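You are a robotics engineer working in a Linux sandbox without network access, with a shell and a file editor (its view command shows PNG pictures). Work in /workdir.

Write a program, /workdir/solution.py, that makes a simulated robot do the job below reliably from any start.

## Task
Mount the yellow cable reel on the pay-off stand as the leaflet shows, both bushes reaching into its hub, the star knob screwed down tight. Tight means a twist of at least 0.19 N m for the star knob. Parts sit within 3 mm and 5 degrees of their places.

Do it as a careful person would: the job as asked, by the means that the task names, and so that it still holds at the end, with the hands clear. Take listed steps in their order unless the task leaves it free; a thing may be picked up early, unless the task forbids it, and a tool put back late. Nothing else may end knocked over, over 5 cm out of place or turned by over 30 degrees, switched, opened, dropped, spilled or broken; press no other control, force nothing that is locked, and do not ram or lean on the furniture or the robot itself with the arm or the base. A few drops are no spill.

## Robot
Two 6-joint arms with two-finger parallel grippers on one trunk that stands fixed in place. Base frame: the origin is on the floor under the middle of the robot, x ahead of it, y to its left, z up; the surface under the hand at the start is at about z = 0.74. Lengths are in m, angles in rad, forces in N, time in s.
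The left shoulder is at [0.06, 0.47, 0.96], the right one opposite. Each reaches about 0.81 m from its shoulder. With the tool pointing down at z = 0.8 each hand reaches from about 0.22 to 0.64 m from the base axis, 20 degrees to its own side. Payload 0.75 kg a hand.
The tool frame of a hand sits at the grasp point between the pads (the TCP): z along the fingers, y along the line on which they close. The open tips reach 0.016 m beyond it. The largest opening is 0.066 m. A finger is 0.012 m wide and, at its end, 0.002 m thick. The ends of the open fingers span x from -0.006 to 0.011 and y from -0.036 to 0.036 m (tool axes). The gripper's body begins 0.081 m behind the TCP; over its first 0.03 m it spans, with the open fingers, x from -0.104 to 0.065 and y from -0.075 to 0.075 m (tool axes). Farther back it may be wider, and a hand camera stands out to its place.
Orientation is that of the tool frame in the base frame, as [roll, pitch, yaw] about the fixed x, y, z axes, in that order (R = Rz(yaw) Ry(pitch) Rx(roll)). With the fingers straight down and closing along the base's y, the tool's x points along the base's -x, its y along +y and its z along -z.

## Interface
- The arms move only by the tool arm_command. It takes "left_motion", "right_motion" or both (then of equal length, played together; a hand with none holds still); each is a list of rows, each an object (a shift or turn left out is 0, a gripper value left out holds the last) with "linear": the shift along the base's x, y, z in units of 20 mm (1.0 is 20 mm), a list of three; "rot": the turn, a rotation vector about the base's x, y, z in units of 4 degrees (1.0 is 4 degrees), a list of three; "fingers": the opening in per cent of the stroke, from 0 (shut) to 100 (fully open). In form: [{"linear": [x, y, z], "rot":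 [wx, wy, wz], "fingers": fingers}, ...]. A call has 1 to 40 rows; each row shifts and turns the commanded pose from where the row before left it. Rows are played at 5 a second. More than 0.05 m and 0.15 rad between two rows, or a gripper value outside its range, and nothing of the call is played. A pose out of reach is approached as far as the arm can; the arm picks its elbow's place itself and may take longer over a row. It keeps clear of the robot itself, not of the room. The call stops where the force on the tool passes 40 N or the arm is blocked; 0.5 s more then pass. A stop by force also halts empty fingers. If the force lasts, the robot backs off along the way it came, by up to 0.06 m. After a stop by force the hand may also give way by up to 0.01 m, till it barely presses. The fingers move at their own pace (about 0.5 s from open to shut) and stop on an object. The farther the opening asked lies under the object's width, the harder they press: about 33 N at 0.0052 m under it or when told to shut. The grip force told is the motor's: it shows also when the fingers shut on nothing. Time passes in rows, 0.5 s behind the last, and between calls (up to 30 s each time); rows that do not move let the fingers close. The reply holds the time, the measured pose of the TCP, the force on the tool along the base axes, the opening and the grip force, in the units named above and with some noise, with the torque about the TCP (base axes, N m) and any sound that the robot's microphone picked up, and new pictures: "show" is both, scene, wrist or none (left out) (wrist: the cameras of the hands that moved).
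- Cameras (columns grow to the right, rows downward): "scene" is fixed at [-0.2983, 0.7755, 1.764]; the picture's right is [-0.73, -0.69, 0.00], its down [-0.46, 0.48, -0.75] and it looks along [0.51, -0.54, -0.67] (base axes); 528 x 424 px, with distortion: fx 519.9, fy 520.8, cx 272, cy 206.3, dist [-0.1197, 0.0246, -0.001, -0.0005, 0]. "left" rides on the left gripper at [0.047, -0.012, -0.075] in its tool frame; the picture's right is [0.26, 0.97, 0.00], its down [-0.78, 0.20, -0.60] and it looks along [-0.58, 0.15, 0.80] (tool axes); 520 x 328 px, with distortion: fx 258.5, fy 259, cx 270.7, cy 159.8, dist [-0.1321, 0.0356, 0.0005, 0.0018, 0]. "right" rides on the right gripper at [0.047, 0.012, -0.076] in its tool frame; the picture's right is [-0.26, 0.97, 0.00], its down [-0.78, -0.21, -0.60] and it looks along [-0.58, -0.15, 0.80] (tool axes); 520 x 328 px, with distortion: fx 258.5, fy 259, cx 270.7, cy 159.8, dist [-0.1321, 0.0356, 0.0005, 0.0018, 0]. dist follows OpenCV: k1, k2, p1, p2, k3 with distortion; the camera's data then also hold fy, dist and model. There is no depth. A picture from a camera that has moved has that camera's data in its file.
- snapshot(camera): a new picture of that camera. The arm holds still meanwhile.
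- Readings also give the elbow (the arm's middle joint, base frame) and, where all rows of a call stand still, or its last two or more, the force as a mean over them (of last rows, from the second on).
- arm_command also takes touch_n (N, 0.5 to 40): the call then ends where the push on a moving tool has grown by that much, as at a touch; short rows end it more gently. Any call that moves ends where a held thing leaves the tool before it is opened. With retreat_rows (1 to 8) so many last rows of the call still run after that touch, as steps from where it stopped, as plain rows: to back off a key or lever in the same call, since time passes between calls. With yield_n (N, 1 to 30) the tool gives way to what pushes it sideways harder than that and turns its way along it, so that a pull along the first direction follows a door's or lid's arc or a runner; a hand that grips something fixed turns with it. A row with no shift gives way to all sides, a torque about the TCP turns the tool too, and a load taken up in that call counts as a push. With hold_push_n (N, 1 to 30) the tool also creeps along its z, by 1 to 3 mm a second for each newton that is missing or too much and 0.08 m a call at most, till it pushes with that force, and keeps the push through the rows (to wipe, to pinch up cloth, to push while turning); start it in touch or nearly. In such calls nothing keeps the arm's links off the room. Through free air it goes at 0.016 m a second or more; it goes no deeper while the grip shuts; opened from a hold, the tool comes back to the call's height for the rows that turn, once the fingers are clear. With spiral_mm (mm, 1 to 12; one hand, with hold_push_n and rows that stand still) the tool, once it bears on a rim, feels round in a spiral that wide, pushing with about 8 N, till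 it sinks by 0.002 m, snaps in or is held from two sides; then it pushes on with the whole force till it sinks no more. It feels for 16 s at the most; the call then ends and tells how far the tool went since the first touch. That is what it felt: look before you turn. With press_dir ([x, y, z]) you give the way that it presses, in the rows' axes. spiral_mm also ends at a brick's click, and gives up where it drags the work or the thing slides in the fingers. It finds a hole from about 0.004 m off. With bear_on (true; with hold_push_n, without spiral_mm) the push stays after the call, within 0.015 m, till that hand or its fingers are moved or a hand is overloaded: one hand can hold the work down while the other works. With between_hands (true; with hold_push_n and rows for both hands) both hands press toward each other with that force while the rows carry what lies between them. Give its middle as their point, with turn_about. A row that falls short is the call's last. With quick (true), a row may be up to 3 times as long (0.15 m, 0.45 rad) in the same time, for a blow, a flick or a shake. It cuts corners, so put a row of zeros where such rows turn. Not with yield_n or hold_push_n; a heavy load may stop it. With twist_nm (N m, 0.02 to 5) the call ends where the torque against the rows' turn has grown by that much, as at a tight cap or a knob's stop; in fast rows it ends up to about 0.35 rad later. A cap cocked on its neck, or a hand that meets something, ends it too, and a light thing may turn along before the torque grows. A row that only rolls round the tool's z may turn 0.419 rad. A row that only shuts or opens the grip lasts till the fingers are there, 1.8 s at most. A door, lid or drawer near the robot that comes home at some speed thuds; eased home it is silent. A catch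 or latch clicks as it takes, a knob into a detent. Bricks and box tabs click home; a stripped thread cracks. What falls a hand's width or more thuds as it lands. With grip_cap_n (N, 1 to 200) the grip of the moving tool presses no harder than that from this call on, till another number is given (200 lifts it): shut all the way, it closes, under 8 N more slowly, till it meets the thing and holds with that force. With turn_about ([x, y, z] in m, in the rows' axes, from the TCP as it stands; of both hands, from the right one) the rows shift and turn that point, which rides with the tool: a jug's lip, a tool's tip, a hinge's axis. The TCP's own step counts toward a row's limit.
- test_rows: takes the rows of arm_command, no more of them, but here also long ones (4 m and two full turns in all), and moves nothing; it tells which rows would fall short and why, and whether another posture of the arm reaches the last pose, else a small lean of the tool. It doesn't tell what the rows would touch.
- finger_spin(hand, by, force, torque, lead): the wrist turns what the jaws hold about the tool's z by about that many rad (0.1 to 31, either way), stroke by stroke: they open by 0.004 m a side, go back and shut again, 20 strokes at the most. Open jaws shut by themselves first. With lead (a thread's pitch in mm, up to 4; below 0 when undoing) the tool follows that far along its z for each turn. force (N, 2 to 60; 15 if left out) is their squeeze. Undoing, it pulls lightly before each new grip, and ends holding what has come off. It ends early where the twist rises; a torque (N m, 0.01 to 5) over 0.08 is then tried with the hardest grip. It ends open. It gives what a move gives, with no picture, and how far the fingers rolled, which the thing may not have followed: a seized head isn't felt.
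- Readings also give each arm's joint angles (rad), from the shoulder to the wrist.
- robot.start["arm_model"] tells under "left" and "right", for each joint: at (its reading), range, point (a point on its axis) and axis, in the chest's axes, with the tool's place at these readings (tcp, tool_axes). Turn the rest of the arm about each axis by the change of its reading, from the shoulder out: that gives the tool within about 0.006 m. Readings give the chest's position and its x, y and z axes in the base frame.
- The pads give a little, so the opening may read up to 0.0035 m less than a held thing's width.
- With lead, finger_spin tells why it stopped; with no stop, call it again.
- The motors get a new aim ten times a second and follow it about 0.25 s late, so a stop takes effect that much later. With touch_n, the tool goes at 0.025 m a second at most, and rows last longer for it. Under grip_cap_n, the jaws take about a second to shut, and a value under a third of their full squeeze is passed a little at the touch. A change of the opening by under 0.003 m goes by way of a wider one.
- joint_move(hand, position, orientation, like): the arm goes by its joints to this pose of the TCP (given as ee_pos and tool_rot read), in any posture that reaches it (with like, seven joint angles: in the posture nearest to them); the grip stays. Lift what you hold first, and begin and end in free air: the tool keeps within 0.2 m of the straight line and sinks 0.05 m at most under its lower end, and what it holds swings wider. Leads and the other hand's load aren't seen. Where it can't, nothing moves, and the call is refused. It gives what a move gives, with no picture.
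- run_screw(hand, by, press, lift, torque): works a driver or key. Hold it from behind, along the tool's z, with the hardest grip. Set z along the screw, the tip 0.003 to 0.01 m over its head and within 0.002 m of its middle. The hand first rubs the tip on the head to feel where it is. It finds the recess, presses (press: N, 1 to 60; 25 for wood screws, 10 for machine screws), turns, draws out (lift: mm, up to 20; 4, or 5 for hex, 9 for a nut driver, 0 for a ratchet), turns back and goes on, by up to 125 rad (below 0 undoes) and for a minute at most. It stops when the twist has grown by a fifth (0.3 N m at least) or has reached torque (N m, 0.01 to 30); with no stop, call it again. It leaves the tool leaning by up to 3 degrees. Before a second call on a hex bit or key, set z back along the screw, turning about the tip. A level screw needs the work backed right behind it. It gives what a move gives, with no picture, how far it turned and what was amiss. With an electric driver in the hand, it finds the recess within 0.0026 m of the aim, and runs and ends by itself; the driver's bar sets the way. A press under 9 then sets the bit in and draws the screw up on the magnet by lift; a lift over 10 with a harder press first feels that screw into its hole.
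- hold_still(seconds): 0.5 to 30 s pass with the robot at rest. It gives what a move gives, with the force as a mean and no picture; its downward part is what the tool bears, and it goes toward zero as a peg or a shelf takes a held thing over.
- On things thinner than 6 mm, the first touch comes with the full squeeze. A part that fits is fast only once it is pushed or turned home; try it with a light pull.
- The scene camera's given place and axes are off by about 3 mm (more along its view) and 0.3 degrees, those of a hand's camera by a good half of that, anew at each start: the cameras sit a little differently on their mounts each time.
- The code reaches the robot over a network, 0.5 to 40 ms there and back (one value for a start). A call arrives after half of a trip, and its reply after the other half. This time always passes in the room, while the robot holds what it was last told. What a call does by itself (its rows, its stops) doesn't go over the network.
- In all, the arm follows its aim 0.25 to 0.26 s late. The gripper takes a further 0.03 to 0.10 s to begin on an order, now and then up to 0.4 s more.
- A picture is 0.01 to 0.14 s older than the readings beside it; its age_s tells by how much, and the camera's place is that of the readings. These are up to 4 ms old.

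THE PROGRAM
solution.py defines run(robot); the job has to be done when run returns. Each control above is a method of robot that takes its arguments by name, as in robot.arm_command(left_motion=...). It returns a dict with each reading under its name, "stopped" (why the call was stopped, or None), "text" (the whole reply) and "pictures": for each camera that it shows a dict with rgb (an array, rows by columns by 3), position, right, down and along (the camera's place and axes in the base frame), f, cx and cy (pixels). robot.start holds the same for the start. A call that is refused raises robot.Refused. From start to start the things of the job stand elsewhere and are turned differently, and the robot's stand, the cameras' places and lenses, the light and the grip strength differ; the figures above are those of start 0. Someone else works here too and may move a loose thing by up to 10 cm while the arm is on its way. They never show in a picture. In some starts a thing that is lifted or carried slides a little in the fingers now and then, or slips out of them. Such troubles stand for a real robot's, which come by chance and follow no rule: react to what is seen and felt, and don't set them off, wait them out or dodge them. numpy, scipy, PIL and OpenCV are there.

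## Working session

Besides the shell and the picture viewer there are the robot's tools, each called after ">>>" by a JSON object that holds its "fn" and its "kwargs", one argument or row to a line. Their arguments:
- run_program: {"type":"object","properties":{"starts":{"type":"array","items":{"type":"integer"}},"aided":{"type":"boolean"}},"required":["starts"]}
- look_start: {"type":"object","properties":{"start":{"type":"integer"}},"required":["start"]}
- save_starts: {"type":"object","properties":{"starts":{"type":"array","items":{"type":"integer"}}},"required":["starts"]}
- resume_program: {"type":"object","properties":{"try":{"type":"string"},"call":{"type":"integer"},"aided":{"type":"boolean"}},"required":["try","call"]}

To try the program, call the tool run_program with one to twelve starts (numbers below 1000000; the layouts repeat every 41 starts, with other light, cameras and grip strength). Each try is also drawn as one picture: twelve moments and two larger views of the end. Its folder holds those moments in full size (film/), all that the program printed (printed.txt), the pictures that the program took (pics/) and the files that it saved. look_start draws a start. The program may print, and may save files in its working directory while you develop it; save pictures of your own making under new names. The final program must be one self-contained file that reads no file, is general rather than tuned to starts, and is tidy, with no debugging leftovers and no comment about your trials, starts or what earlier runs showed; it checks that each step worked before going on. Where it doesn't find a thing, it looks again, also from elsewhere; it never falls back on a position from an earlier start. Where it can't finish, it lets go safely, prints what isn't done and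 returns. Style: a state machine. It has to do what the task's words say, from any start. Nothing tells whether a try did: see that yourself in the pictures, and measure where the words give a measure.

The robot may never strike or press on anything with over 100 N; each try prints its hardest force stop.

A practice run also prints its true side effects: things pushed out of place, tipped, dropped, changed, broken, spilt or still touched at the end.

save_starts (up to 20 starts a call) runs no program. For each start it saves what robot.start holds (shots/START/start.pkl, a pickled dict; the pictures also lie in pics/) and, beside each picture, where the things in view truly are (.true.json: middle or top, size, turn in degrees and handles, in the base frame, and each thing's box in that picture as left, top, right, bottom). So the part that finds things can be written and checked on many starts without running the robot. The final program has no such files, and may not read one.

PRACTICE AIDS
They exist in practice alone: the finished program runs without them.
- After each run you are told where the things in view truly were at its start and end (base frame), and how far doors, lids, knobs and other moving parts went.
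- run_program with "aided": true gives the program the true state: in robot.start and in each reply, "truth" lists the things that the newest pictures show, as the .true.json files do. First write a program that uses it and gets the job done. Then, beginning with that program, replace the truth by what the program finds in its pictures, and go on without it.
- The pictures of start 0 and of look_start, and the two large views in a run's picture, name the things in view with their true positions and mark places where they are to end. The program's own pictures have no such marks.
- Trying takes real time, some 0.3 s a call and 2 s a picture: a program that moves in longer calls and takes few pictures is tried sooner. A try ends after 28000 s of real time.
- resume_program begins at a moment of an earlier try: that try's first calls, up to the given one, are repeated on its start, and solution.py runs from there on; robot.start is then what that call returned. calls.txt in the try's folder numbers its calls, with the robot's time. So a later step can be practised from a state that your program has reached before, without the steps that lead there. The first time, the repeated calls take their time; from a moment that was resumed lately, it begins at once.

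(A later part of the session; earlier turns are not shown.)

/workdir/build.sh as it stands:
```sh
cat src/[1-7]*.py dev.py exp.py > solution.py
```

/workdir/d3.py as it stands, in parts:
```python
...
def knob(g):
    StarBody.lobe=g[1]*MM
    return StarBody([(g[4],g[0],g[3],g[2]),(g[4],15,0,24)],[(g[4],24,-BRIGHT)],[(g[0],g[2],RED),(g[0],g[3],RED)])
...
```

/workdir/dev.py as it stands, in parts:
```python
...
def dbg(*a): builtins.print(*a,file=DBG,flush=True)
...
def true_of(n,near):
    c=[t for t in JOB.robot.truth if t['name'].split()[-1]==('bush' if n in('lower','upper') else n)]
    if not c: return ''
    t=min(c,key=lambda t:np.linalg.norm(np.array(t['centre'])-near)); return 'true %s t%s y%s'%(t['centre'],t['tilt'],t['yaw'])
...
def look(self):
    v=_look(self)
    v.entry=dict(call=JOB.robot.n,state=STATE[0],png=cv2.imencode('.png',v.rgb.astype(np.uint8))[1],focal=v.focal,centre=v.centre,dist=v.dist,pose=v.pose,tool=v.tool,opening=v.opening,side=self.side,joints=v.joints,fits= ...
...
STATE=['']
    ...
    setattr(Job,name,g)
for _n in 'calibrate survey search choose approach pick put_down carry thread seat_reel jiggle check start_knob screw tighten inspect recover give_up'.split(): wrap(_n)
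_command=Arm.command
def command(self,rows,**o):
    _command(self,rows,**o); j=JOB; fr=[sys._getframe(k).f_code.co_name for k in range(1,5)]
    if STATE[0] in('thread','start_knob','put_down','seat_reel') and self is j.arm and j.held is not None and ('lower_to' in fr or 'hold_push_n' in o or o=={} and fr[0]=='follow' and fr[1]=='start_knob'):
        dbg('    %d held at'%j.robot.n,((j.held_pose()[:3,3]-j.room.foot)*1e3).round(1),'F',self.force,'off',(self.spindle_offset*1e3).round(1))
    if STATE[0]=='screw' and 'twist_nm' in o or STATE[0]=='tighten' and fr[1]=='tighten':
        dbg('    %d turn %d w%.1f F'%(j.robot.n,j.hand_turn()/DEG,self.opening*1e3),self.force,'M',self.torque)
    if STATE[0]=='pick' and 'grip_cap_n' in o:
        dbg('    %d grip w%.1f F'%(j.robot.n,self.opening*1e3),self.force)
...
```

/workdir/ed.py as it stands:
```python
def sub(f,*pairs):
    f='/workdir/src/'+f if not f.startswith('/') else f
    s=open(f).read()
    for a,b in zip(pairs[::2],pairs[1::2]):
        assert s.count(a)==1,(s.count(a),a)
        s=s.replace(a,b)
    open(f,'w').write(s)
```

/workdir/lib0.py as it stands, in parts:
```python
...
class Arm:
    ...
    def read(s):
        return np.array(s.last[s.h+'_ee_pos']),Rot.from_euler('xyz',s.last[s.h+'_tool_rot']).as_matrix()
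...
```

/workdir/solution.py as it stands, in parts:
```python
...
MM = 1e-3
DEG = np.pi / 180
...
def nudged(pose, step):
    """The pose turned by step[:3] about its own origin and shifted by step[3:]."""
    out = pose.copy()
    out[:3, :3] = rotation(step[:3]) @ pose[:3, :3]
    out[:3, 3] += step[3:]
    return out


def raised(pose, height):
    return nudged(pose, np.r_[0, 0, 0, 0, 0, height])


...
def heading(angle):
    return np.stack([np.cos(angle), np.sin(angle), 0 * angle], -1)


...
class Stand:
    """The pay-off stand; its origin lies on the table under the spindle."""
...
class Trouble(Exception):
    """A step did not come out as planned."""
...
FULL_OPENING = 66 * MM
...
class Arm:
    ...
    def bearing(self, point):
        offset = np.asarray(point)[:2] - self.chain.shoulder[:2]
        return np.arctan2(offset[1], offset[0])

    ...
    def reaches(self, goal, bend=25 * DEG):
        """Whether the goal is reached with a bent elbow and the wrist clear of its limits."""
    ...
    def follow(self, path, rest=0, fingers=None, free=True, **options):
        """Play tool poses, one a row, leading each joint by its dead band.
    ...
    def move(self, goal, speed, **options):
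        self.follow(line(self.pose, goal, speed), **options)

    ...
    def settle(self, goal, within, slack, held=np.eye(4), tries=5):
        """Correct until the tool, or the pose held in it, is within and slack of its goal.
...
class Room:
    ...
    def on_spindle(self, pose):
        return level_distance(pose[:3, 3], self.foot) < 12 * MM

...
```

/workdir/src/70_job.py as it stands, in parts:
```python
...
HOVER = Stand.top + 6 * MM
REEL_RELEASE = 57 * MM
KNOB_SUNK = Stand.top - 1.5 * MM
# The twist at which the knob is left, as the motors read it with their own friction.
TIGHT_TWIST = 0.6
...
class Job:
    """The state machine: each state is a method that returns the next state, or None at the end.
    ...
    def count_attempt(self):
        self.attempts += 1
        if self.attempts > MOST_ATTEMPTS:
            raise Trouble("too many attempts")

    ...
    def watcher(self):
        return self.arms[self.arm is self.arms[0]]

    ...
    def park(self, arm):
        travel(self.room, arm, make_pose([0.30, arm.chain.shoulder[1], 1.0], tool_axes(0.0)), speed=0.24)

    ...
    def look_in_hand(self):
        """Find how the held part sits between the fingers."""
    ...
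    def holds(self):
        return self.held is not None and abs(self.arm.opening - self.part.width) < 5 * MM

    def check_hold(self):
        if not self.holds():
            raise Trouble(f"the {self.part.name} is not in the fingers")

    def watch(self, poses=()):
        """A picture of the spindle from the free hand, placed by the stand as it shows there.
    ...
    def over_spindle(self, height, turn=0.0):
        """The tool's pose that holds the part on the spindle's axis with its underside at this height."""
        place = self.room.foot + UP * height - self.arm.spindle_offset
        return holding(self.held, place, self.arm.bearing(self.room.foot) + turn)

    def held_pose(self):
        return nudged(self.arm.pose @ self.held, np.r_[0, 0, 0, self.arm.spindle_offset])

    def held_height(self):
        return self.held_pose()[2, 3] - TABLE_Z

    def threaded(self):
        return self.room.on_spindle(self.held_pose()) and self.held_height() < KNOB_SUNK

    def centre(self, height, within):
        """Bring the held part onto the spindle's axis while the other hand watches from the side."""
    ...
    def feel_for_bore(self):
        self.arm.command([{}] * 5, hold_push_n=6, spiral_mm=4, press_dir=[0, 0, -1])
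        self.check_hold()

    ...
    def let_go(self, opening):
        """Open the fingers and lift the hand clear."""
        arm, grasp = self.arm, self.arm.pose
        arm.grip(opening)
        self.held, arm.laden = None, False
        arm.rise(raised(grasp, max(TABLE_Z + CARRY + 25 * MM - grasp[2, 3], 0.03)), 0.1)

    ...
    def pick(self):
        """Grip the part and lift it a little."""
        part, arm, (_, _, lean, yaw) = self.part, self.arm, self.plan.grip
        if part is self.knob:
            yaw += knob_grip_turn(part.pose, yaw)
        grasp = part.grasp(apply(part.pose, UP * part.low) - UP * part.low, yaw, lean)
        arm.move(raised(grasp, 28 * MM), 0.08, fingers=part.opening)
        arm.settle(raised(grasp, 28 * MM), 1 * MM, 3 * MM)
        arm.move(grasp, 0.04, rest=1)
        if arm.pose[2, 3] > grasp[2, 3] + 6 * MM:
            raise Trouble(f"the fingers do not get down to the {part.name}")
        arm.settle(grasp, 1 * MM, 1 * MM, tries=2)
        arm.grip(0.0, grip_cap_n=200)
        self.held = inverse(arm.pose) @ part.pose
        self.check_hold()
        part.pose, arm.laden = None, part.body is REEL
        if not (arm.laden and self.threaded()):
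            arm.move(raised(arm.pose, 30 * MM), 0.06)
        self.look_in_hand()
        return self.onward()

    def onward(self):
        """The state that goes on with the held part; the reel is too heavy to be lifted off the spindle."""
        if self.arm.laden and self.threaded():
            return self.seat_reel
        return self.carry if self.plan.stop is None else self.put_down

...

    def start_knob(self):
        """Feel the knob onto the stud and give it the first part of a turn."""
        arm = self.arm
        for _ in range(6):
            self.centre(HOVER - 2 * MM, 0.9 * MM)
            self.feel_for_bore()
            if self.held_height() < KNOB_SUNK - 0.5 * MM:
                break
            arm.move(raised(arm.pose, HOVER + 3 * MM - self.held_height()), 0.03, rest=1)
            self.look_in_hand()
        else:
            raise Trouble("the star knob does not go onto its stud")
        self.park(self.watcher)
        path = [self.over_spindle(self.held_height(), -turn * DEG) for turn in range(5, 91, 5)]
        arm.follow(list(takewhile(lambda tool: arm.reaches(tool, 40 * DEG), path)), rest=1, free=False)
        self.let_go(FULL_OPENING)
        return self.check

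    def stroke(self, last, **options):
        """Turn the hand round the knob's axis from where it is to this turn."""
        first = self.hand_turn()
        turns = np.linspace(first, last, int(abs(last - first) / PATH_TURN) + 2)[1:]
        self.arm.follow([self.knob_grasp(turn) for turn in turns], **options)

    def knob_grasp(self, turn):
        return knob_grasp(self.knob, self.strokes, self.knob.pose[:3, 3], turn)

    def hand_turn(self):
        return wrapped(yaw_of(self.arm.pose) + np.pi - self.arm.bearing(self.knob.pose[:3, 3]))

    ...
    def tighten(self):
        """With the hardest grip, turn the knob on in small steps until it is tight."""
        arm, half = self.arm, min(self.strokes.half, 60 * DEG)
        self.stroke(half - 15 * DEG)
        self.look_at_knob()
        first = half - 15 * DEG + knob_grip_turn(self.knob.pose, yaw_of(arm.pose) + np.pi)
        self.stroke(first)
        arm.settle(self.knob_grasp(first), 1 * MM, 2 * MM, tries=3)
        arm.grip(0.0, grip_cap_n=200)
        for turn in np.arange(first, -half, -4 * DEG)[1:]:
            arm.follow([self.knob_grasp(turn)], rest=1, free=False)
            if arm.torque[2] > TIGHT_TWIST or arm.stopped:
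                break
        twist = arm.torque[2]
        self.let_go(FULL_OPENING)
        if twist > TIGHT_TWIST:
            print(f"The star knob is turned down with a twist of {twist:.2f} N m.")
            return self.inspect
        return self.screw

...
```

```bash
cd /workdir; cat src/60_plan.py
```

```text
# ---------------------------------------------------------------- the parts and the room round them

FINGER_TIP, PAD_MIDDLE, PAD_EDGE = 16 * MM, 3.7 * MM, 8.4 * MM
# The gripper's rail, motor and two camera housings: lowest and highest corners in the tool frame.
HAND_BOXES = np.array([[(-35, -75, -111), (35, 75, -81)], [(-35, -35, -200), (40, 35, -111)],
                       [(-108, -26, -145), (-35, 26, -98)], [(30, -32, -100), (66, 32, -62)]]) * MM
# The platform that carries the arms.
PLATFORM_FRONT, PLATFORM_TOP = 0.185, 0.82


class Part:
    """A part, how it is gripped and where it belongs; lengths are given in mm.

    depth: how far behind their tips the fingers meet it; low: their lowest corner above its
    underside; width: their opening on it; opening: how wide they come; seat: the height of its
    underside when it is mounted.
    """

    def __init__(self, name, body, depth, low, width, opening, seat):
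        self.name, self.body = name, body
        self.depth, self.low, self.width, self.opening, self.seat = (
            np.array([depth, low, width, opening, seat]) * MM)
        self.pose, self.mounted = None, False

    def grasp(self, place, yaw, lean, pad=PAD_MIDDLE):
        """The tool's pose that grips the part when its underside is at this place."""
        axes = tool_axes(yaw, lean)
        position = place - axes @ [pad, 0, FINGER_TIP - self.depth]
        low = self.low + (6 * MM * ramp(lean, 35 * DEG, 45 * DEG) if self.body is REEL else 0)
        position[2] = place[2] + low - (axes @ [PAD_EDGE, 0, FINGER_TIP])[2]
        return make_pose(position, axes)

    def backed_off(self, grasp):
        """The pose behind a grasp from which the hand's camera sees the whole part."""
        return grasp @ make_pose([0, 0, -35 * MM - 0.45 * self.body.radius])


def make_parts():
    """The parts in the leaflet's order."""
    return [Part("cork disc", DISC, 4, 1.5, 54, 66, 20),
            Part("lower bush", NECK_UP_BUSH, 6, 11.5, 27, 46, 29),
            Part("reel", REEL, 10, 46, 37, 52, 39),
            Part("upper bush", NECK_DOWN_BUSH, 6, 12, 51, 66, 91),
            Part("spring", SPRING, 8, 6, 26.5, 46, 115),
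            Part("star knob", KNOB, 8, 9, 45.5, 64, 138)]


def box_surface(low, high, spacing=12 * MM):
    ticks = [np.linspace(a, b, int((b - a) / spacing) + 2) for a, b in zip(low, high)]
    grid = np.stack(np.meshgrid(*ticks), -1).reshape(-1, 3)
    return grid[np.any(np.isclose(grid, low) | np.isclose(grid, high), 1)]


HAND_BODY = np.vstack([box_surface(*box) for box in HAND_BOXES])


def finger_points(opening):
    """Points on both fingers in the tool frame."""
    points = []
    for back in np.array([0, 4, 8, 14, 22, 32, 44, 56, 70, 82, 94]) * MM:
        taper = min(back, 62 * MM)
        for x in np.linspace(-1 * MM - 0.36 * taper, PAD_EDGE + 0.43 * taper, 3):
            for y in (opening / 2, opening / 2 + 2.8 * MM + 0.43 * back):
                points += [(x, y, FINGER_TIP - back), (x, -y, FINGER_TIP - back)]
    return np.array(points)


class Room:
    """What stands on the table, as far as it is known."""

    def __init__(self, calibration, parts):
        self.calibration, self.parts = calibration, parts
        self.leaflet, self.table_top = None, None
        # Places where putting a part down did not work.
        self.barred = []

    @property
    def stand(self):
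        return self.calibration.stand

    @property
    def foot(self):
        return self.stand[:3, 3]

    def on_spindle(self, pose):
        return level_distance(pose[:3, 3], self.foot) < 12 * MM

    def distance(self, points, spare=None):
        """How far points are from the robot's platform and all on the table but the spared part."""
        gaps = [outside(points[..., 0] - PLATFORM_FRONT, points[..., 2] - PLATFORM_TOP)]
        if self.stand is not None:
            x, y, z = np.moveaxis(apply(inverse(self.stand), points), -1, 0)
            gaps += [outside(np.abs(x) - Stand.half, np.abs(y) - Stand.half, z - Stand.plate),
                     outside(np.hypot(x, y) - 30 * MM, z - Stand.collar),
                     outside(np.hypot(x, y) - 8 * MM, z - Stand.top)]
        for part in self.parts:
            if part.pose is not None and part is not spare:
                top = part.pose[2, 3] + part.body.height
                gaps.append(outside(level_distance(points, part.pose[:3, 3]) - part.body.radius,
                                    points[..., 2] - top))
        if self.leaflet is not None:
            gaps.append(Leaflet.distance(apply(inverse(self.leaflet), points)))
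        return np.min(gaps, 0)

    def clearance(self, arm, tool, opening, spare=None):
        """The gap round the fingers, the hand and the forearm; the last two get more room."""
        body, fingers = apply(tool, HAND_BODY), apply(tool, finger_points(opening))
        wrist = apply(tool, WRIST)
        forearm = np.linspace(wrist, (wrist + arm.chain.shoulder + 0.1 * UP) / 2, 12)
        return min(self.distance(body, spare).min() - 4 * MM, body[:, 2].min() - TABLE_Z - 4 * MM,
                   self.distance(forearm, spare).min() - 40 * MM, self.distance(fingers, spare).min())

    def take_in(self, views):
        """Find the loose parts in these pictures; returns those that were found."""
        for view in views:
            view.place()
        chart = Map(views)
        if self.leaflet is None:
            self.leaflet = chart.leaflet()
        self.table_top = chart.table_top() | (False if self.table_top is None else self.table_top)
        cells = level_grid(MAP_X, MAP_Y, 5 * MM)
        free = self.table_top & (level_distance(cells, self.foot) > 40 * MM)
        if self.leaflet is not None:
            free &= Leaflet.distance(apply(inverse(self.leaflet), cells)) > 5 * MM
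        found = []
        for part in sorted(self.parts, key=lambda part: -part.body.radius):
            pose = None if part.mounted else self.pick_out(chart, views, part.body, free)
            if pose is not None:
                part.pose = pose
                found.append(part)
                free &= level_distance(cells, pose[:3, 3]) > part.body.radius + 8 * MM
        return found

    def pick_out(self, chart, views, body, free):
        """The pose of a body whose colour and outline both show, or None."""
        rivals = [part.body for part in self.parts if part.body.material == body.material]
        for score, spot in chart.spots(body, free):
            if score < 0.25:
                break
            if np.abs(apply(inverse(self.stand), spot[:3, 3])[:2]).max() < Stand.half - 0.5 * body.radius:
                spot = raised(spot, Stand.plate)
            fits = {rival: confirm(views, rival, spot) for rival in rivals}
            pose, support = fits[body]
            if support > 0.6 and support == max(fit[1] for fit in fits.values()):
                return upright([*pose[:2, 3], spot[2, 3]], yaw_of(pose))
        return None


# ---------------------------------------------------------------- planning

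# The height at which things pass over the spindle.
CARRY = Stand.top + 26 * MM
FLANGE_OPENING = 43 * MM
LEANS = np.arange(0, 46, 5) * DEG
# Least elbow bend at the spindle and elsewhere, least gap round the hand, and the greatest radius
# at which the shoulder lifts the reel with an upright hand: first with ease, then at the limit.
Margins = namedtuple("Margins", "spindle_bend bend gap lift")
MARGINS = [Margins(48 * DEG, 36 * DEG, 3 * MM, 0.53), Margins(38 * DEG, 24 * DEG, 0.5 * MM, 0.55)]
Grip = namedtuple("Grip", "cost arm lean yaw")
# A part, its grip and, if it has to be put down for another grip, the place and yaw for that.
Plan = namedtuple("Plan", "part grip stop stop_yaw")


def best_grip(room, arm, part, pose, lean, margins, taking=True):
    """The best grip at this lean for taking the part in this pose, or for leaving it there, or None."""
    place = pose[:3, 3]
    if arm.radius(place) > 0.61 + 0.2 * np.sin(lean):
        return None
    bearing = arm.bearing(place)
    turns = np.arange(-120, 121, 10) * DEG
    if taking and part.body is KNOB:
        turns = knob_grip_turn(pose, bearing) + np.arange(-4, 5) * 30 * DEG
    if taking and part.body is REEL and not room.on_spindle(pose):
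        turns = turns[arm.radius(place) < margins.lift + 0.1 * np.sin(lean) * np.cos(turns)]
    options = []
    for turn in turns:
        tool = part.grasp(place, bearing + turn, lean)
        gap = min(room.clearance(arm, spot, part.opening, part) for spot in (tool, part.backed_off(tool)))
        if gap > margins.gap:
            options.append((30 * MM / min(gap, 15 * MM) + abs(turn) / (40 * DEG) + lean / (10 * DEG), turn, tool))
    for cost, turn, tool in sorted(options, key=lambda option: option[0]):
        ways = (tool, part.backed_off(tool), raised(tool, max(TABLE_Z + CARRY - place[2], 0)))
        if all(arm.reaches(way, margins.bend) for way in ways):
            return Grip(cost, arm, lean, bearing + turn)
    return None


def knob_grip_turn(pose, yaw):
    """The least turn from this yaw at which the fingers lie flat on the knob's lobes."""
    return wrapped(yaw_of(pose) + 15 * DEG - yaw, 30 * DEG)


def cheapest(grips, count=3):
    """The cheapest of the first few grips that exist, or None."""
    return min(islice(filter(None, grips), count), key=lambda grip: grip.cost, default=None)


def mounting_grip(room, arm, part, pose, margins):
    """The best grip with which this arm can take the part and bring it onto the spindle."""
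    def reaches_spindle(lean):
        tools = [part.grasp(room.foot + UP * height, arm.bearing(room.foot), lean)
                 for height in (CARRY, max(part.seat, 50 * MM))]
        return all(arm.reaches(tool, margins.spindle_bend) for tool in tools)

    return cheapest(best_grip(room, arm, part, pose, lean, margins) for lean in LEANS if reaches_spindle(lean))


def free_places(room, part, arms):
    """Poses on the table where the part has room and these arms have it handy, the best first."""
    edge = cv2.distanceTransform(room.table_top.astype(np.uint8), cv2.DIST_L2, 5) * CELL
    places = level_grid(MAP_X, MAP_Y, 0.0)[::6, ::6][edge[::6, ::6] > max(0.45 * part.body.radius, 30 * MM)]
    gap = room.distance(places, part) - part.body.radius
    for place in room.barred:
        gap[level_distance(places, place) < 30 * MM] = 0
    cost = sum((np.abs(arm.radius(places) - 0.45) / 0.15) ** 2 for arm in arms) + 40 * MM / np.clip(gap, MM, 0.05)
    return [upright(places[k]) for k in np.argsort(cost) if gap[k] > 8 * MM][:36]


def direct_plan(room, arms, part, margins):
    """The plan by which one arm takes the part and mounts it, or None."""
    grip = cheapest(mounting_grip(room, arm, part, part.pose, margins) for arm in arms)
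    return grip and Plan(part, grip, None, None)


def relay_plan(room, arms, part, margins):
    """The plan by which the part is first put down where it can be taken better, or None."""
    taker = min(arms, key=lambda arm: arm.radius(room.foot))
    for giver in sorted(arms, key=lambda arm: arm.radius(part.pose[:3, 3])):
        takes = list(filter(None, (best_grip(room, giver, part, part.pose, lean, margins) for lean in LEANS)))
        for place in free_places(room, part, (giver, taker)) if takes else ():
            for take in sorted(takes, key=lambda grip: grip.cost):
                put = best_grip(room, giver, part, place, take.lean, margins, taking=False)
                if put and mounting_grip(room, taker, part, place, margins):
                    return Plan(part, take, place[:3, 3], put.yaw)
                if put:
                    break
    return None


def shut_in(room, arms, reel):
    """The loose parts that no hand could take with ease once the reel is on the stand."""
    now, reel.pose = reel.pose, raised(room.stand, reel.seat)
    parts = [part for part in room.parts if not part.mounted and part is not reel and part.pose is not None
             and not any(best_grip(room, arm, part, part.pose, lean, MARGINS[0]) for lean in LEANS for arm in arms)]
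    reel.pose = now
    return parts


def make_plan(room, arms, part):
    """How to go on with the part that is next; a part that it would shut in is moved first."""
    early = shut_in(room, arms, part) if part.body is REEL and not room.on_spindle(part.pose) else []
    tries = [(relay_plan, other, margins) for other in early for margins in MARGINS]
    tries += [(kind, part, margins) for margins in MARGINS for kind in (direct_plan, relay_plan)]
    for kind, subject, margins in tries:
        plan = kind(room, arms, subject, margins)
        if plan:
            return plan
    raise Trouble(f"no hand can take the {part.name} where it lies")


def holding(held, place, yaw):
    """The tool's pose, heading for yaw, that holds a part upright with its underside at place."""
    return upright(place, yaw + np.pi - yaw_of(inverse(held))) @ inverse(held)


def viewpoint(arm, target, distance, turn, lean):
    """A tool pose, leaning no less than asked, that shows the target between the fingers."""
    for more in LEANS:
        axes = tool_axes(arm.bearing(target) + turn, lean + more)
        position = target - axes @ (np.array([-0.45, 0, 0.89]) * distance + [0.047, 0, -0.075])
        position[2] = max(position[2], TABLE_Z + CARRY + 20 * MM)
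        if arm.reaches(make_pose(position, axes)):
            return make_pose(position, axes)
    return None


def swing(arm, start, goal, inward, speed):
    """Poses from start to goal round the arm's shoulder, drawn this far inward on the way."""
    def polar(pose):
        bearing = arm.bearing(pose[:3, 3])
        turn = wrapped(yaw_of(pose) + np.pi - bearing)
        lean = rotation(-UP * (bearing + turn)) @ pose[:3, :3]
        return np.array([bearing, arm.radius(pose[:3, 3]), pose[2, 3], turn]), lean

    (first, first_lean), (last, last_lean) = polar(start), polar(goal)
    change, tilt = last - first, rotation_vector(last_lean @ first_lean.T)
    length = np.linalg.norm(change[:3] * [max(first[1], last[1]), 1, 1]) + inward
    count = int(max(length / (speed * ROW_TIME), np.hypot(change[0] + change[3], np.linalg.norm(tilt)) / PATH_TURN))
    path = []
    for share in np.linspace(0, 1, count + 2)[1:]:
        bearing, radius, height, turn = first + share * change
        position = arm.chain.shoulder + heading(bearing) * (radius - inward * np.sin(np.pi * share))
        axes = rotation(UP * (bearing + turn)) @ rotation(tilt * share) @ first_lean
        path.append(make_pose([*position[:2], height], axes))
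    return path


def travel(room, arm, goal, part=None, held=None, speed=0.2):
    """Go up, across above everything, and down to the goal; an empty hand opens on the way."""
    def lifted(tool):
        underside = tool[2, 3] - 22 * MM if part is None else (tool @ held)[2, 3]
        return raised(tool, max(TABLE_Z + CARRY - underside, 0))

    def gap(path):
        gaps = [room.clearance(arm, tool, FULL_OPENING, part) for tool in path]
        if part is not None:
            rim = ring(part.body.radius, 0.0, 16)[0]
            gaps += [room.distance(apply(tool @ held, rim), part).min() for tool in path]
        return min(*gaps, 10 * MM)

    if lifted(arm.pose)[2, 3] > arm.pose[2, 3] + 5 * MM:
        arm.rise(lifted(arm.pose), 0.12)
    if part is None and arm.opening < FULL_OPENING - 2 * MM:
        arm.grip(FULL_OPENING)
    step = step_between(arm.pose, lifted(goal))
    if np.linalg.norm(step[3:]) > 5 * MM or np.linalg.norm(step[:3]) > 2 * DEG:
        ways = [swing(arm, arm.pose, lifted(goal), inward, speed) for inward in (0, 0.05, 0.1, 0.15)]
        arm.follow(max(ways, key=gap))
    if goal[2, 3] < lifted(goal)[2, 3] - 5 * MM:
        arm.move(goal, 0.12)


def plan_flange_grasp(room, arms, reel):
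    """An arm and its grasp across the mounted reel's upper flange, one finger in the reel's well."""
    options = product(LEANS, np.arange(-60, 61, 15) * DEG, (1, -1), arms)
    for lean, turn, side, arm in sorted(options, key=lambda option: 4 * option[0] + abs(option[1])):
        yaw = arm.bearing(room.foot) + turn
        axes = tool_axes(yaw, lean)
        place = room.foot + heading(yaw + side * np.pi / 2) * 64 * MM + UP * (reel.seat + reel.body.height - 7 * MM)
        grasp = make_pose(place - axes @ [PAD_MIDDLE, 0, FINGER_TIP], axes)
        if (arm.reaches(grasp, 44 * DEG) and arm.reaches(raised(grasp, 0.09))
                and room.clearance(arm, grasp, FLANGE_OPENING, reel) > 0.5 * MM):
            return arm, grasp
    raise Trouble("no hand can take the reel by its flange")


Strokes = namedtuple("Strokes", "arm lean half")


def knob_grasp(knob, strokes, centre, turn):
    """The grasp on the knob at a turn from the arm's bearing; an upright hand rolls on its axis."""
    yaw = strokes.arm.bearing(centre) + turn
    return knob.grasp(centre, yaw, strokes.lean, PAD_MIDDLE if strokes.lean else 0.0)


def plan_strokes(room, arms, knob):
    """The arm, its lean and its stroke to either side for turning the knob: wide and upright."""
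    options = [Strokes(arm, lean, half * DEG) for arm in sorted(arms, key=lambda arm: arm.radius(room.foot))
               for lean in LEANS for half in (120, 90, 75, 60, 45, 30)]
    for strokes in sorted(options, key=lambda strokes: 240 * DEG / strokes.half + strokes.lean / (10 * DEG)):
        tools = [knob_grasp(knob, strokes, room.foot + UP * (knob.seat + 5 * MM), turn)
                 for turn in np.linspace(-strokes.half, strokes.half, 9)]
        if all(strokes.arm.reaches(tool, 36 * DEG) and room.clearance(strokes.arm, tool, FULL_OPENING, knob) > 2 * MM
               for tool in tools):
            return strokes
    raise Trouble("no hand can turn the star knob")
```

```bash
cd /workdir; cp -r src src_035plus; cat > /tmp/e.py <<'EOF'
from ed import sub
sub('70_job.py',
'''    def start_knob(self):
        """Feel the knob onto the stud and give it the first part of a turn."""
        arm = self.arm
        for _ in range(6):
            self.centre(HOVER - 2 * MM, 0.9 * MM)
            self.feel_for_bore()
            if self.held_height() < KNOB_SUNK - 0.5 * MM:
                break
            arm.move(raised(arm.pose, HOVER + 3 * MM - self.held_height()), 0.03, rest=1)
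            self.look_in_hand()
        else:
            raise Trouble("the star knob does not go onto its stud")
        self.park(self.watcher)
        path = [self.over_spindle(self.held_height(), -turn * DEG) for turn in range(5, 91, 5)]
        arm.follow(list(takewhile(lambda tool: arm.reaches(tool, 40 * DEG), path)), rest=1, free=False)
        self.let_go(FULL_OPENING)
        return self.check
''',
'''    def start_knob(self):
        """Feel the knob onto the stud and give it the first part of a turn."""
        arm = self.arm
        self.centre(HOVER - 2 * MM, 0.9 * MM)
        self.feel_for_bore()
        if self.held_height() < KNOB_SUNK:
            self.park(self.watcher)
            path = [self.over_spindle(self.held_height(), -turn * DEG) for turn in range(5, 91, 5)]
            arm.follow(list(takewhile(lambda tool: arm.reaches(tool, 40 * DEG), path)), rest=1, free=False)
        return self.try_knob

    def try_knob(self):
        """Pull the knob lightly; it is let go only if its thread holds."""
        arm, before = self.arm, self.held_height()
        arm.command([{}] * 5, hold_push_n=KNOB_PULL, press_dir=[0, 0, 1])
        self.check_hold()
        if self.held_height() < before + 3 * MM:
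            self.knob.pose = raised(self.room.stand, KNOB_STARTED)
            self.let_go(FULL_OPENING)
            return self.screw
        arm.move(raised(arm.pose, max(HOVER + 3 * MM - self.held_height(), 0)), 0.03, free=False)
        self.count_attempt()
        self.setbacks += 1
        if self.setbacks > 4:
            raise Trouble("the star knob does not go onto its stud")
        arm.move(self.over_spindle(HOVER + 3 * MM), 0.04)
        self.look_in_hand()
        return self.start_knob
''',
'''KNOB_SUNK = Stand.top - 1.5 * MM
''','''# The knob's underside when it has dropped over the stud's tip, and the limit below which it has.
KNOB_STARTED, KNOB_SUNK = Stand.top - 4 * MM, Stand.top - 1.5 * MM
KNOB_PULL = 4
''',
'''        if not (arm.laden and self.threaded()):
            arm.move(raised(arm.pose, 30 * MM), 0.06)
''','''        if self.onward() in (self.carry, self.put_down):
            arm.move(raised(arm.pose, 30 * MM), 0.06)
''',
'''        """The state that goes on with the held part; the reel is too heavy to be lifted off the spindle."""
        if self.arm.laden and self.threaded():
            return self.seat_reel
''','''        """The state that goes on with the held part; a reel or knob on the spindle is not lifted off."""
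        if self.part is self.reel and self.threaded():
            return self.seat_reel
        if self.part is self.knob and self.room.on_spindle(self.held_pose()) and self.held_height() < HOVER - 3 * MM:
            return self.try_knob
''',
'np.arange(first, -half, -4 * DEG)','np.arange(first, -half, -2 * DEG)')
sub('/workdir/dev.py','start_knob screw','start_knob try_knob screw',"if STATE[0] in('thread','start_knob','put_down','seat_reel')","if STATE[0] in('thread','start_knob','try_knob','put_down','seat_reel')")
EOF
python /tmp/e.py 2>&1 || PYTHONPATH=. python /tmp/e.py
cat > exp.py <<'EOF'
RESUME=[]
_start_knob=Job.start_knob
DONE=[]
def experiment(self):
    arm=self.arm
    def tell(tag,look=False):
        t=''
        if look: self.watcher.look(); t=true_of('knob',self.room.foot)
        dbg('EXP',tag,((self.held_pose()[:3,3]-self.room.foot)*1e3).round(1),'F',arm.force,'w%.1f'%(arm.opening*1e3),t)
    if not DONE:
        DONE.append(1)
        b=arm.bearing(self.room.foot); across=heading(b+np.pi/2); along=heading(b)
        def pose(h,a=0,c=0,turn=0): return nudged(self.over_spindle(h*MM,turn*DEG),np.r_[0,0,0,(a*along+c*across)*MM])
        self.centre(HOVER-2*MM,0.9*MM); tell('centred',True)
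        for c,n in ((5,2),(-5,4),(5,6)):
            arm.move(pose(158,0,c),0.03); arm.settle(pose(156,0,c),0.8*MM,2*MM,self.held)
            arm.command([{}]*6,hold_push_n=5,press_dir=[0,0,-1]); 
            arm.move(pose(self.held_height()/MM,0,c,-15),0.03,rest=1,free=False)
            tell('on top',True)
            arm.command([{}]*5,hold_push_n=n,press_dir=[0,0,1]); tell('pulled %d'%n,True)
            arm.move(raised(arm.pose,max(0.16-self.held_height(),0.002)),0.03)
        arm.move(self.over_spindle(HOVER+3*MM),0.04); self.look_in_hand()
    r=_start_knob(self); tell('started',True)
    return r
Job.start_knob=experiment
def ending(self):
    self.park(self.arm); self.watch(); dbg('EXP end',true_of('knob',self.room.foot))
Job.screw=ending
Job.next_part=property(lambda s:s.knob)
MOST_TROUBLES=3
EOF
sh build.sh; python -c "import ast;ast.parse(open('solution.py').read())"; grep -n "def try_knob" solution.py
```

```text
1716:    def try_knob(self):
```

>>> {"fn": "run_program", "kwargs": {
  "starts": [42,43,44,47,51,57],
  "aided": true
}}

```text
start 42: the program ran to its end; ended at 186 s after 116 calls; force stops 0; side effects: none; picture: runs/038_start42/film.png
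truly, at the start (base frame, m): cork brake disc middle [0.256, 0.037, 0.744], turned 36.0 degrees; flanged bush middle [0.284, -0.071, 0.752], turned 36.0 degrees; yellow cable reel middle [0.486, 0.261, 0.773], turned 86.0 degrees; flanged bush middle [0.404, -0.152, 0.752], turned -67.0 degrees; brake spring middle [0.468, -0.253, 0.751], turned 113.0 degrees; star knob middle [0.363, -0.069, 0.752], turned 82.0 degrees; pay-off leaflet middle [0.716, 0.014, 0.873], turned -90.0 degrees
truly, at the end (base frame, m): cork brake disc middle [0.256, 0.037, 0.744], turned 36.0 degrees; flanged bush middle [0.284, -0.071, 0.752], turned 36.0 degrees; yellow cable reel middle [0.486, 0.261, 0.773], turned 86.0 degrees; flanged bush middle [0.404, -0.152, 0.752], turned -67.0 degrees; brake spring middle [0.468, -0.253, 0.751], turned 113.0 degrees; star knob middle [0.397, 0.07, 0.898], turned 24.0 degrees; pay-off leaflet middle [0.716, 0.014, 0.873], turned -90.0 degrees

start 43: the program ran to its end; ended at 233 s after 151 calls; force stops 0; side effects: none; picture: runs/038_start43/film.png
truly, at the start (base frame, m): cork brake disc middle [0.333, -0.039, 0.744], turned 22.0 degrees; flanged bush middle [0.34, -0.233, 0.752], turned -87.0 degrees; yellow cable reel middle [0.552, 0.244, 0.773], turned 0.0 degrees; flanged bush middle [0.557, -0.161, 0.752], turned -117.0 degrees; brake spring middle [0.354, -0.124, 0.751], turned 96.0 degrees; star knob middle [0.608, -0.262, 0.752], turned -94.0 degrees
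truly, at the end (base frame, m): cork brake disc middle [0.333, -0.039, 0.744], turned 22.0 degrees; flanged bush middle [0.34, -0.233, 0.752], turned -87.0 degrees; yellow cable reel middle [0.552, 0.244, 0.773], turned 0.0 degrees; flanged bush middle [0.557, -0.161, 0.752], turned -117.0 degrees; brake spring middle [0.354, -0.124, 0.751], turned 96.0 degrees; star knob middle [0.497, -0.03, 0.899], turned -111.0 degrees; pay-off leaflet middle [0.765, 0.071, 0.873], turned -84.0 degrees
Trouble: the star knob is not where it was.

start 44: the program ran to its end; ended at 171 s after 108 calls; force stops 0; side effects: none; picture: runs/038_start44/film.png
truly, at the start (base frame, m): cork brake disc middle [0.406, -0.222, 0.744], turned -68.0 degrees; flanged bush middle [0.46, -0.483, 0.752], turned 21.0 degrees; yellow cable reel middle [0.525, 0.138, 0.773], turned 2.0 degrees; flanged bush middle [0.54, -0.219, 0.752], turned -73.0 degrees; brake spring middle [0.401, -0.367, 0.751], turned 80.0 degrees; star knob middle [0.606, -0.439, 0.752], turned 52.0 degrees
truly, at the end (base frame, m): cork brake disc middle [0.406, -0.222, 0.744], turned -68.0 degrees; flanged bush middle [0.46, -0.483, 0.752], turned 21.0 degrees; yellow cable reel middle [0.525, 0.138, 0.773], turned 2.0 degrees; flanged bush middle [0.54, -0.219, 0.752], turned -73.0 degrees; brake spring middle [0.401, -0.367, 0.751], turned 80.0 degrees; star knob middle [0.547, -0.08, 0.899], turned 73.0 degrees

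start 47: the program ran to its end; ended at 225 s after 132 calls; force stops 0; side effects: none; picture: runs/038_start47/film.png
truly, at the start (base frame, m): cork brake disc middle [0.362, -0.332, 0.744], turned -23.0 degrees; flanged bush middle [0.626, -0.288, 0.752], turned 55.0 degrees; yellow cable reel middle [0.46, 0.375, 0.773], turned 65.0 degrees; flanged bush middle [0.365, -0.124, 0.752], turned -112.0 degrees; brake spring middle [0.535, -0.243, 0.751], turned -130.0 degrees; star knob middle [0.604, -0.074, 0.752], turned -120.0 degrees
truly, at the end (base frame, m): cork brake disc middle [0.362, -0.332, 0.744], turned -23.0 degrees; flanged bush middle [0.626, -0.288, 0.752], turned 55.0 degrees; yellow cable reel middle [0.46, 0.375, 0.773], turned 65.0 degrees; flanged bush middle [0.365, -0.124, 0.752], turned -112.0 degrees; brake spring middle [0.535, -0.243, 0.751], turned -130.0 degrees; star knob middle [0.497, 0.07, 0.899], turned -109.0 degrees; pay-off leaflet middle [0.797, 0.03, 0.873], turned -83.0 degrees
Trouble: the star knob is not where it was.

start 51: the program ran to its end; ended at 185 s after 115 calls; force stops 0; side effects: none; picture: runs/038_start51/film.png
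truly, at the start (base frame, m): cork brake disc middle [0.466, -0.239, 0.744], turned -7.0 degrees; flanged bush middle [0.337, -0.29, 0.752], turned -123.0 degrees; yellow cable reel middle [0.476, 0.315, 0.773], turned 90.0 degrees; flanged bush middle [0.538, -0.099, 0.752], turned -101.0 degrees; brake spring middle [0.303, -0.164, 0.751], turned -86.0 degrees; star knob middle [0.392, -0.086, 0.752], turned -171.0 degrees
truly, at the end (base frame, m): cork brake disc middle [0.466, -0.239, 0.744], turned -7.0 degrees; flanged bush middle [0.337, -0.29, 0.752], turned -123.0 degrees; yellow cable reel middle [0.476, 0.315, 0.773], turned 90.0 degrees; flanged bush middle [0.538, -0.099, 0.752], turned -101.0 degrees; brake spring middle [0.303, -0.164, 0.751], turned -86.0 degrees; star knob middle [0.497, 0.07, 0.899], turned 153.0 degrees; pay-off leaflet middle [0.702, -0.002, 0.873], turned -91.0 degrees

start 57: the program ran to its end; ended at 171 s after 115 calls; force stops 0; side effects: none; picture: runs/038_start57/film.png
truly, at the start (base frame, m): cork brake disc middle [0.318, -0.091, 0.744], turned 145.0 degrees; flanged bush middle [0.364, -0.21, 0.752], turned 118.0 degrees; yellow cable reel middle [0.503, 0.22, 0.773], turned 104.0 degrees; flanged bush middle [0.562, -0.182, 0.752], turned -67.0 degrees; brake spring middle [0.42, -0.375, 0.751], turned 136.0 degrees; star knob middle [0.508, -0.278, 0.752], turned -96.0 degrees
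truly, at the end (base frame, m): cork brake disc middle [0.318, -0.091, 0.744], turned 145.0 degrees; flanged bush middle [0.364, -0.21, 0.752], turned 118.0 degrees; yellow cable reel middle [0.503, 0.22, 0.773], turned 104.0 degrees; flanged bush middle [0.562, -0.182, 0.752], turned -67.0 degrees; brake spring middle [0.42, -0.375, 0.751], turned 136.0 degrees; star knob middle [0.447, -0.08, 0.898], turned -150.0 degrees; pay-off leaflet middle [0.749, 0.003, 0.873], turned -91.0 degrees
```

```bash
cd /workdir; for d in runs/038*; do echo == $d; grep -E "EXP|TRY_KNOB|START_KNOB|held at|PRINT" $d/dbg.txt | cut -c1-150 | grep -v "held at" ; done
```

```text
== runs/038_start42
EXP centred [ -0.1   0.4 153.1] F [ 2.2 -1.9  2.4] w46.3 true [0.396, 0.071, 0.905] t2 y115.0
EXP on top [  3.4   5.8 150.2] F [-3.7  4.2 -0.6] w46.3 true [0.4, 0.076, 0.903] t2 y100.0
EXP pulled 2 [  2.    6.4 152.4] F [-3.9  3.5 -2.2] w46.3 true [0.399, 0.077, 0.906] t3 y100.0
EXP on top [ -3.3  -3.3 150.1] F [-4.8  4.9  4.2] w46.3 true [0.393, 0.067, 0.903] t2 y100.0
EXP pulled 4 [ -6.2  -0.3 152.7] F [-2.7  3.8 -3.3] w46.3 true [0.39, 0.07, 0.906] t3 y100.0
EXP on top [  4.    3.1 149.9] F [-3.1  4.   2. ] w46.3 true [0.4, 0.074, 0.903] t2 y100.0
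EXP pulled 6 [  1.6   5.2 153.3] F [-2.9  2.2 -2.9] w46.3 true [0.398, 0.076, 0.906] t3 y100.0
100 t146 START_KNOB
EXP started [ -0.1  -0.9 145.8] F [-7.9  7.1 -0.5] w46.3 true [0.397, 0.07, 0.898] t0 y25.0
109 t174 TRY_KNOB
EXP end true [0.397, 0.07, 0.898] t0 y24.0
== runs/038_start43
PRINT Trouble: the star knob is not where it was.
EXP centred [ -0.2   0.5 156.5] F [-4.1 -3.8 -1.5] w46.3 true [0.498, -0.029, 0.909] t2 y-60.0
EXP on top [ -4.5   3.9 151.3] F [-5.6 -5.8  0.2] w46.3 true [0.493, -0.026, 0.903] t1 y-74.0
EXP pulled 2 [ -5.3   2.6 155.7] F [-6.9 -6.8 -2.4] w46.3 true [0.492, -0.027, 0.908] t2 y-75.0
EXP on top [  4.   -6.4 151.5] F [-6.3 -5.9  0.7] w46.3 true [0.501, -0.036, 0.903] t1 y-74.0
EXP pulled 4 [  3.2  -7.5 157.6] F [-5.4 -5.1 -1.5] w46.3 true [0.501, -0.037, 0.91] t2 y-75.0
EXP on top [ -0.7   5.2 151.3] F [-1.4 -1.3  8.6] w46.3 true [0.497, -0.025, 0.903] t1 y-74.0
EXP pulled 6 [ -6.   -0.9 152.8] F [-6.6 -7.4 -2.1] w46.3 true [0.492, -0.031, 0.905] t3 y-75.0
119 t169 START_KNOB
EXP started [  1.    0.5 147.6] F [-5.1 -7.2  0.7] w46.3 true [0.498, -0.03, 0.9] t5 y-100.0
130 t193 TRY_KNOB
134 t198 START_KNOB
EXP started [ -0.8   0.1 147. ] F [-10.9 -14.1   1.5] w46.3 true [0.497, -0.03, 0.899] t0 y-111.0
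144 t222 TRY_KNOB
EXP end true [0.497, -0.03, 0.899] t0 y-111.0
== runs/038_start44
EXP centred [  0.2   0.7 157.4] F [-4.3 -5.  -0.6] w46.8 true [0.548, -0.079, 0.908] t1 y114.0
EXP on top [ -2.1   5.1 152. ] F [-2.9 -3.4  4.9] w46.8 true [0.545, -0.074, 0.903] t1 y100.0
EXP pulled 2 [ -6.2   2.7 152.5] F [-6.2 -7.1  0.5] w46.8 true [0.542, -0.077, 0.903] t3 y99.0
EXP on top [  3.4  -3.6 152.3] F [-6.3 -5.7  1.1] w46.8 true [0.551, -0.083, 0.903] t1 y99.0
EXP pulled 4 [  0.6  -4.6 157. ] F [-6.8 -5.2 -2.4] w46.8 true [0.549, -0.084, 0.908] t2 y99.0
EXP on top [ -3.9   2.6 152.2] F [-7.4 -7.3 -0.2] w46.8 true [0.544, -0.077, 0.903] t1 y99.0
EXP pulled 6 [ -4.8   2.7 160.7] F [-5.5 -5.4 -2.6] w46.8 true [0.543, -0.077, 0.912] t2 y99.0
91 t135 START_KNOB
EXP started [ -1.3  -0.5 147.5] F [-12.8 -13.1   2.4] w46.8 true [0.547, -0.08, 0.899] t0 y73.0
101 t160 TRY_KNOB
EXP end true [0.547, -0.08, 0.899] t0 y73.0
== runs/038_start47
PRINT Trouble: the star knob is not where it was.
EXP centred [ -0.6   0.2 153.2] F [ 1.9 -1.1  1.5] w46.4 true [0.497, 0.071, 0.905] t1 y-58.0
EXP on top [  4.7   0.6 150.2] F [-2.5  2.1  7.1] w46.4 true [0.502, 0.071, 0.903] t1 y-73.0
EXP pulled 2 [  0.3   4.  150.5] F [-5.6  5.7  0.2] w46.4 true [0.497, 0.074, 0.903] t3 y-73.0
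EXP on top [ -3.2  -2.6 150.4] F [-5.1  5.   0.6] w46.4 true [0.494, 0.067, 0.903] t2 y-72.0
EXP pulled 4 [ -5.4  -1.9 156. ] F [-4.5  3.3 -1.4] w46.4 true [0.492, 0.068, 0.909] t3 y-72.0
EXP on top [  3.3   4.7 151.2] F [-5.9  4.9 -1.3] w46.4 true [0.5, 0.074, 0.904] t2 y-73.0
EXP pulled 6 [  2.9   4.3 159.5] F [-4.   3.7 -2.4] w46.4 true [0.5, 0.074, 0.913] t2 y-73.0
115 t183 START_KNOB
EXP started [  0.6  -0.4 145.8] F [-8.6  8.9 13. ] w46.4 true [0.497, 0.07, 0.899] t0 y-108.0
125 t214 TRY_KNOB
EXP end true [0.497, 0.07, 0.899] t0 y-109.0
== runs/038_start51
EXP centred [  0.7  -0.1 155.6] F [ 0.9 -1.8  0.8] w46.6 true [0.496, 0.072, 0.908] t1 y-147.0
EXP on top [  3.7   4.  150. ] F [-5.2  5.  -0.1] w46.6 true [0.499, 0.076, 0.903] t1 y-162.0
EXP pulled 2 [  1.9   5.  151.5] F [-5.   3.1 -1.6] w46.6 true [0.498, 0.077, 0.905] t2 y-162.0
EXP on top [ -5.2  -5.9 149.8] F [-6.3  4.6  0.2] w46.6 true [0.49, 0.066, 0.903] t1 y-162.0
EXP pulled 4 [ -7.   -4.8 153.4] F [-3.8  3.3 -2.6] w46.6 true [0.489, 0.067, 0.907] t2 y-163.0
EXP on top [  3.3   3.8 149.8] F [-6.2  4.7  0.5] w46.6 true [0.498, 0.076, 0.903] t1 y-162.0
EXP pulled 6 [  1.    4.8 153.3] F [-2.7  2.6 -2.7] w46.6 true [0.496, 0.077, 0.907] t2 y-163.0
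100 t143 START_KNOB
EXP started [  2.   -2.4 145.5] F [-5.   2.3  9.1] w46.6 true [0.497, 0.07, 0.899] t0 y154.0
108 t173 TRY_KNOB
EXP end true [0.497, 0.07, 0.899] t0 y153.0
== runs/038_start57
EXP centred [ -0.4  -0.1 155.5] F [2.8 1.7 2. ] w46.4 true [0.446, -0.08, 0.907] t2 y-60.0
EXP on top [ -4.9   3.  150.8] F [-5.7 -5.8  0.1] w46.4 true [0.442, -0.077, 0.903] t3 y-75.0
EXP pulled 2 [ -5.4   2.2 155.1] F [-6.6 -6.4 -1.8] w46.4 true [0.441, -0.078, 0.907] t2 y-75.0
EXP on top [  4.4  -4.3 153. ] F [-3.1 -3.   2.4] w46.4 true [0.451, -0.084, 0.904] t4 y-75.0
EXP pulled 4 [  2.4  -6.9 159. ] F [-5.5 -4.9 -3.2] w46.4 true [0.449, -0.086, 0.909] t3 y-75.0
EXP on top [ -1.8   4.8 152.7] F [-4.  -5.1  4.3] w46.4 true [0.445, -0.075, 0.903] t5 y-75.0
EXP pulled 6 [ -4.8   2.8 159.6] F [-6.2 -6.  -1.8] w46.4 true [0.442, -0.077, 0.91] t4 y-75.0
101 t139 START_KNOB
EXP started [  0.9   0.  145.6] F [-6.2 -6.6 -0.6] w46.4 true [0.447, -0.08, 0.898] t0 y-150.0
108 t161 TRY_KNOB
EXP end true [0.447, -0.08, 0.898] t0 y-150.0
```

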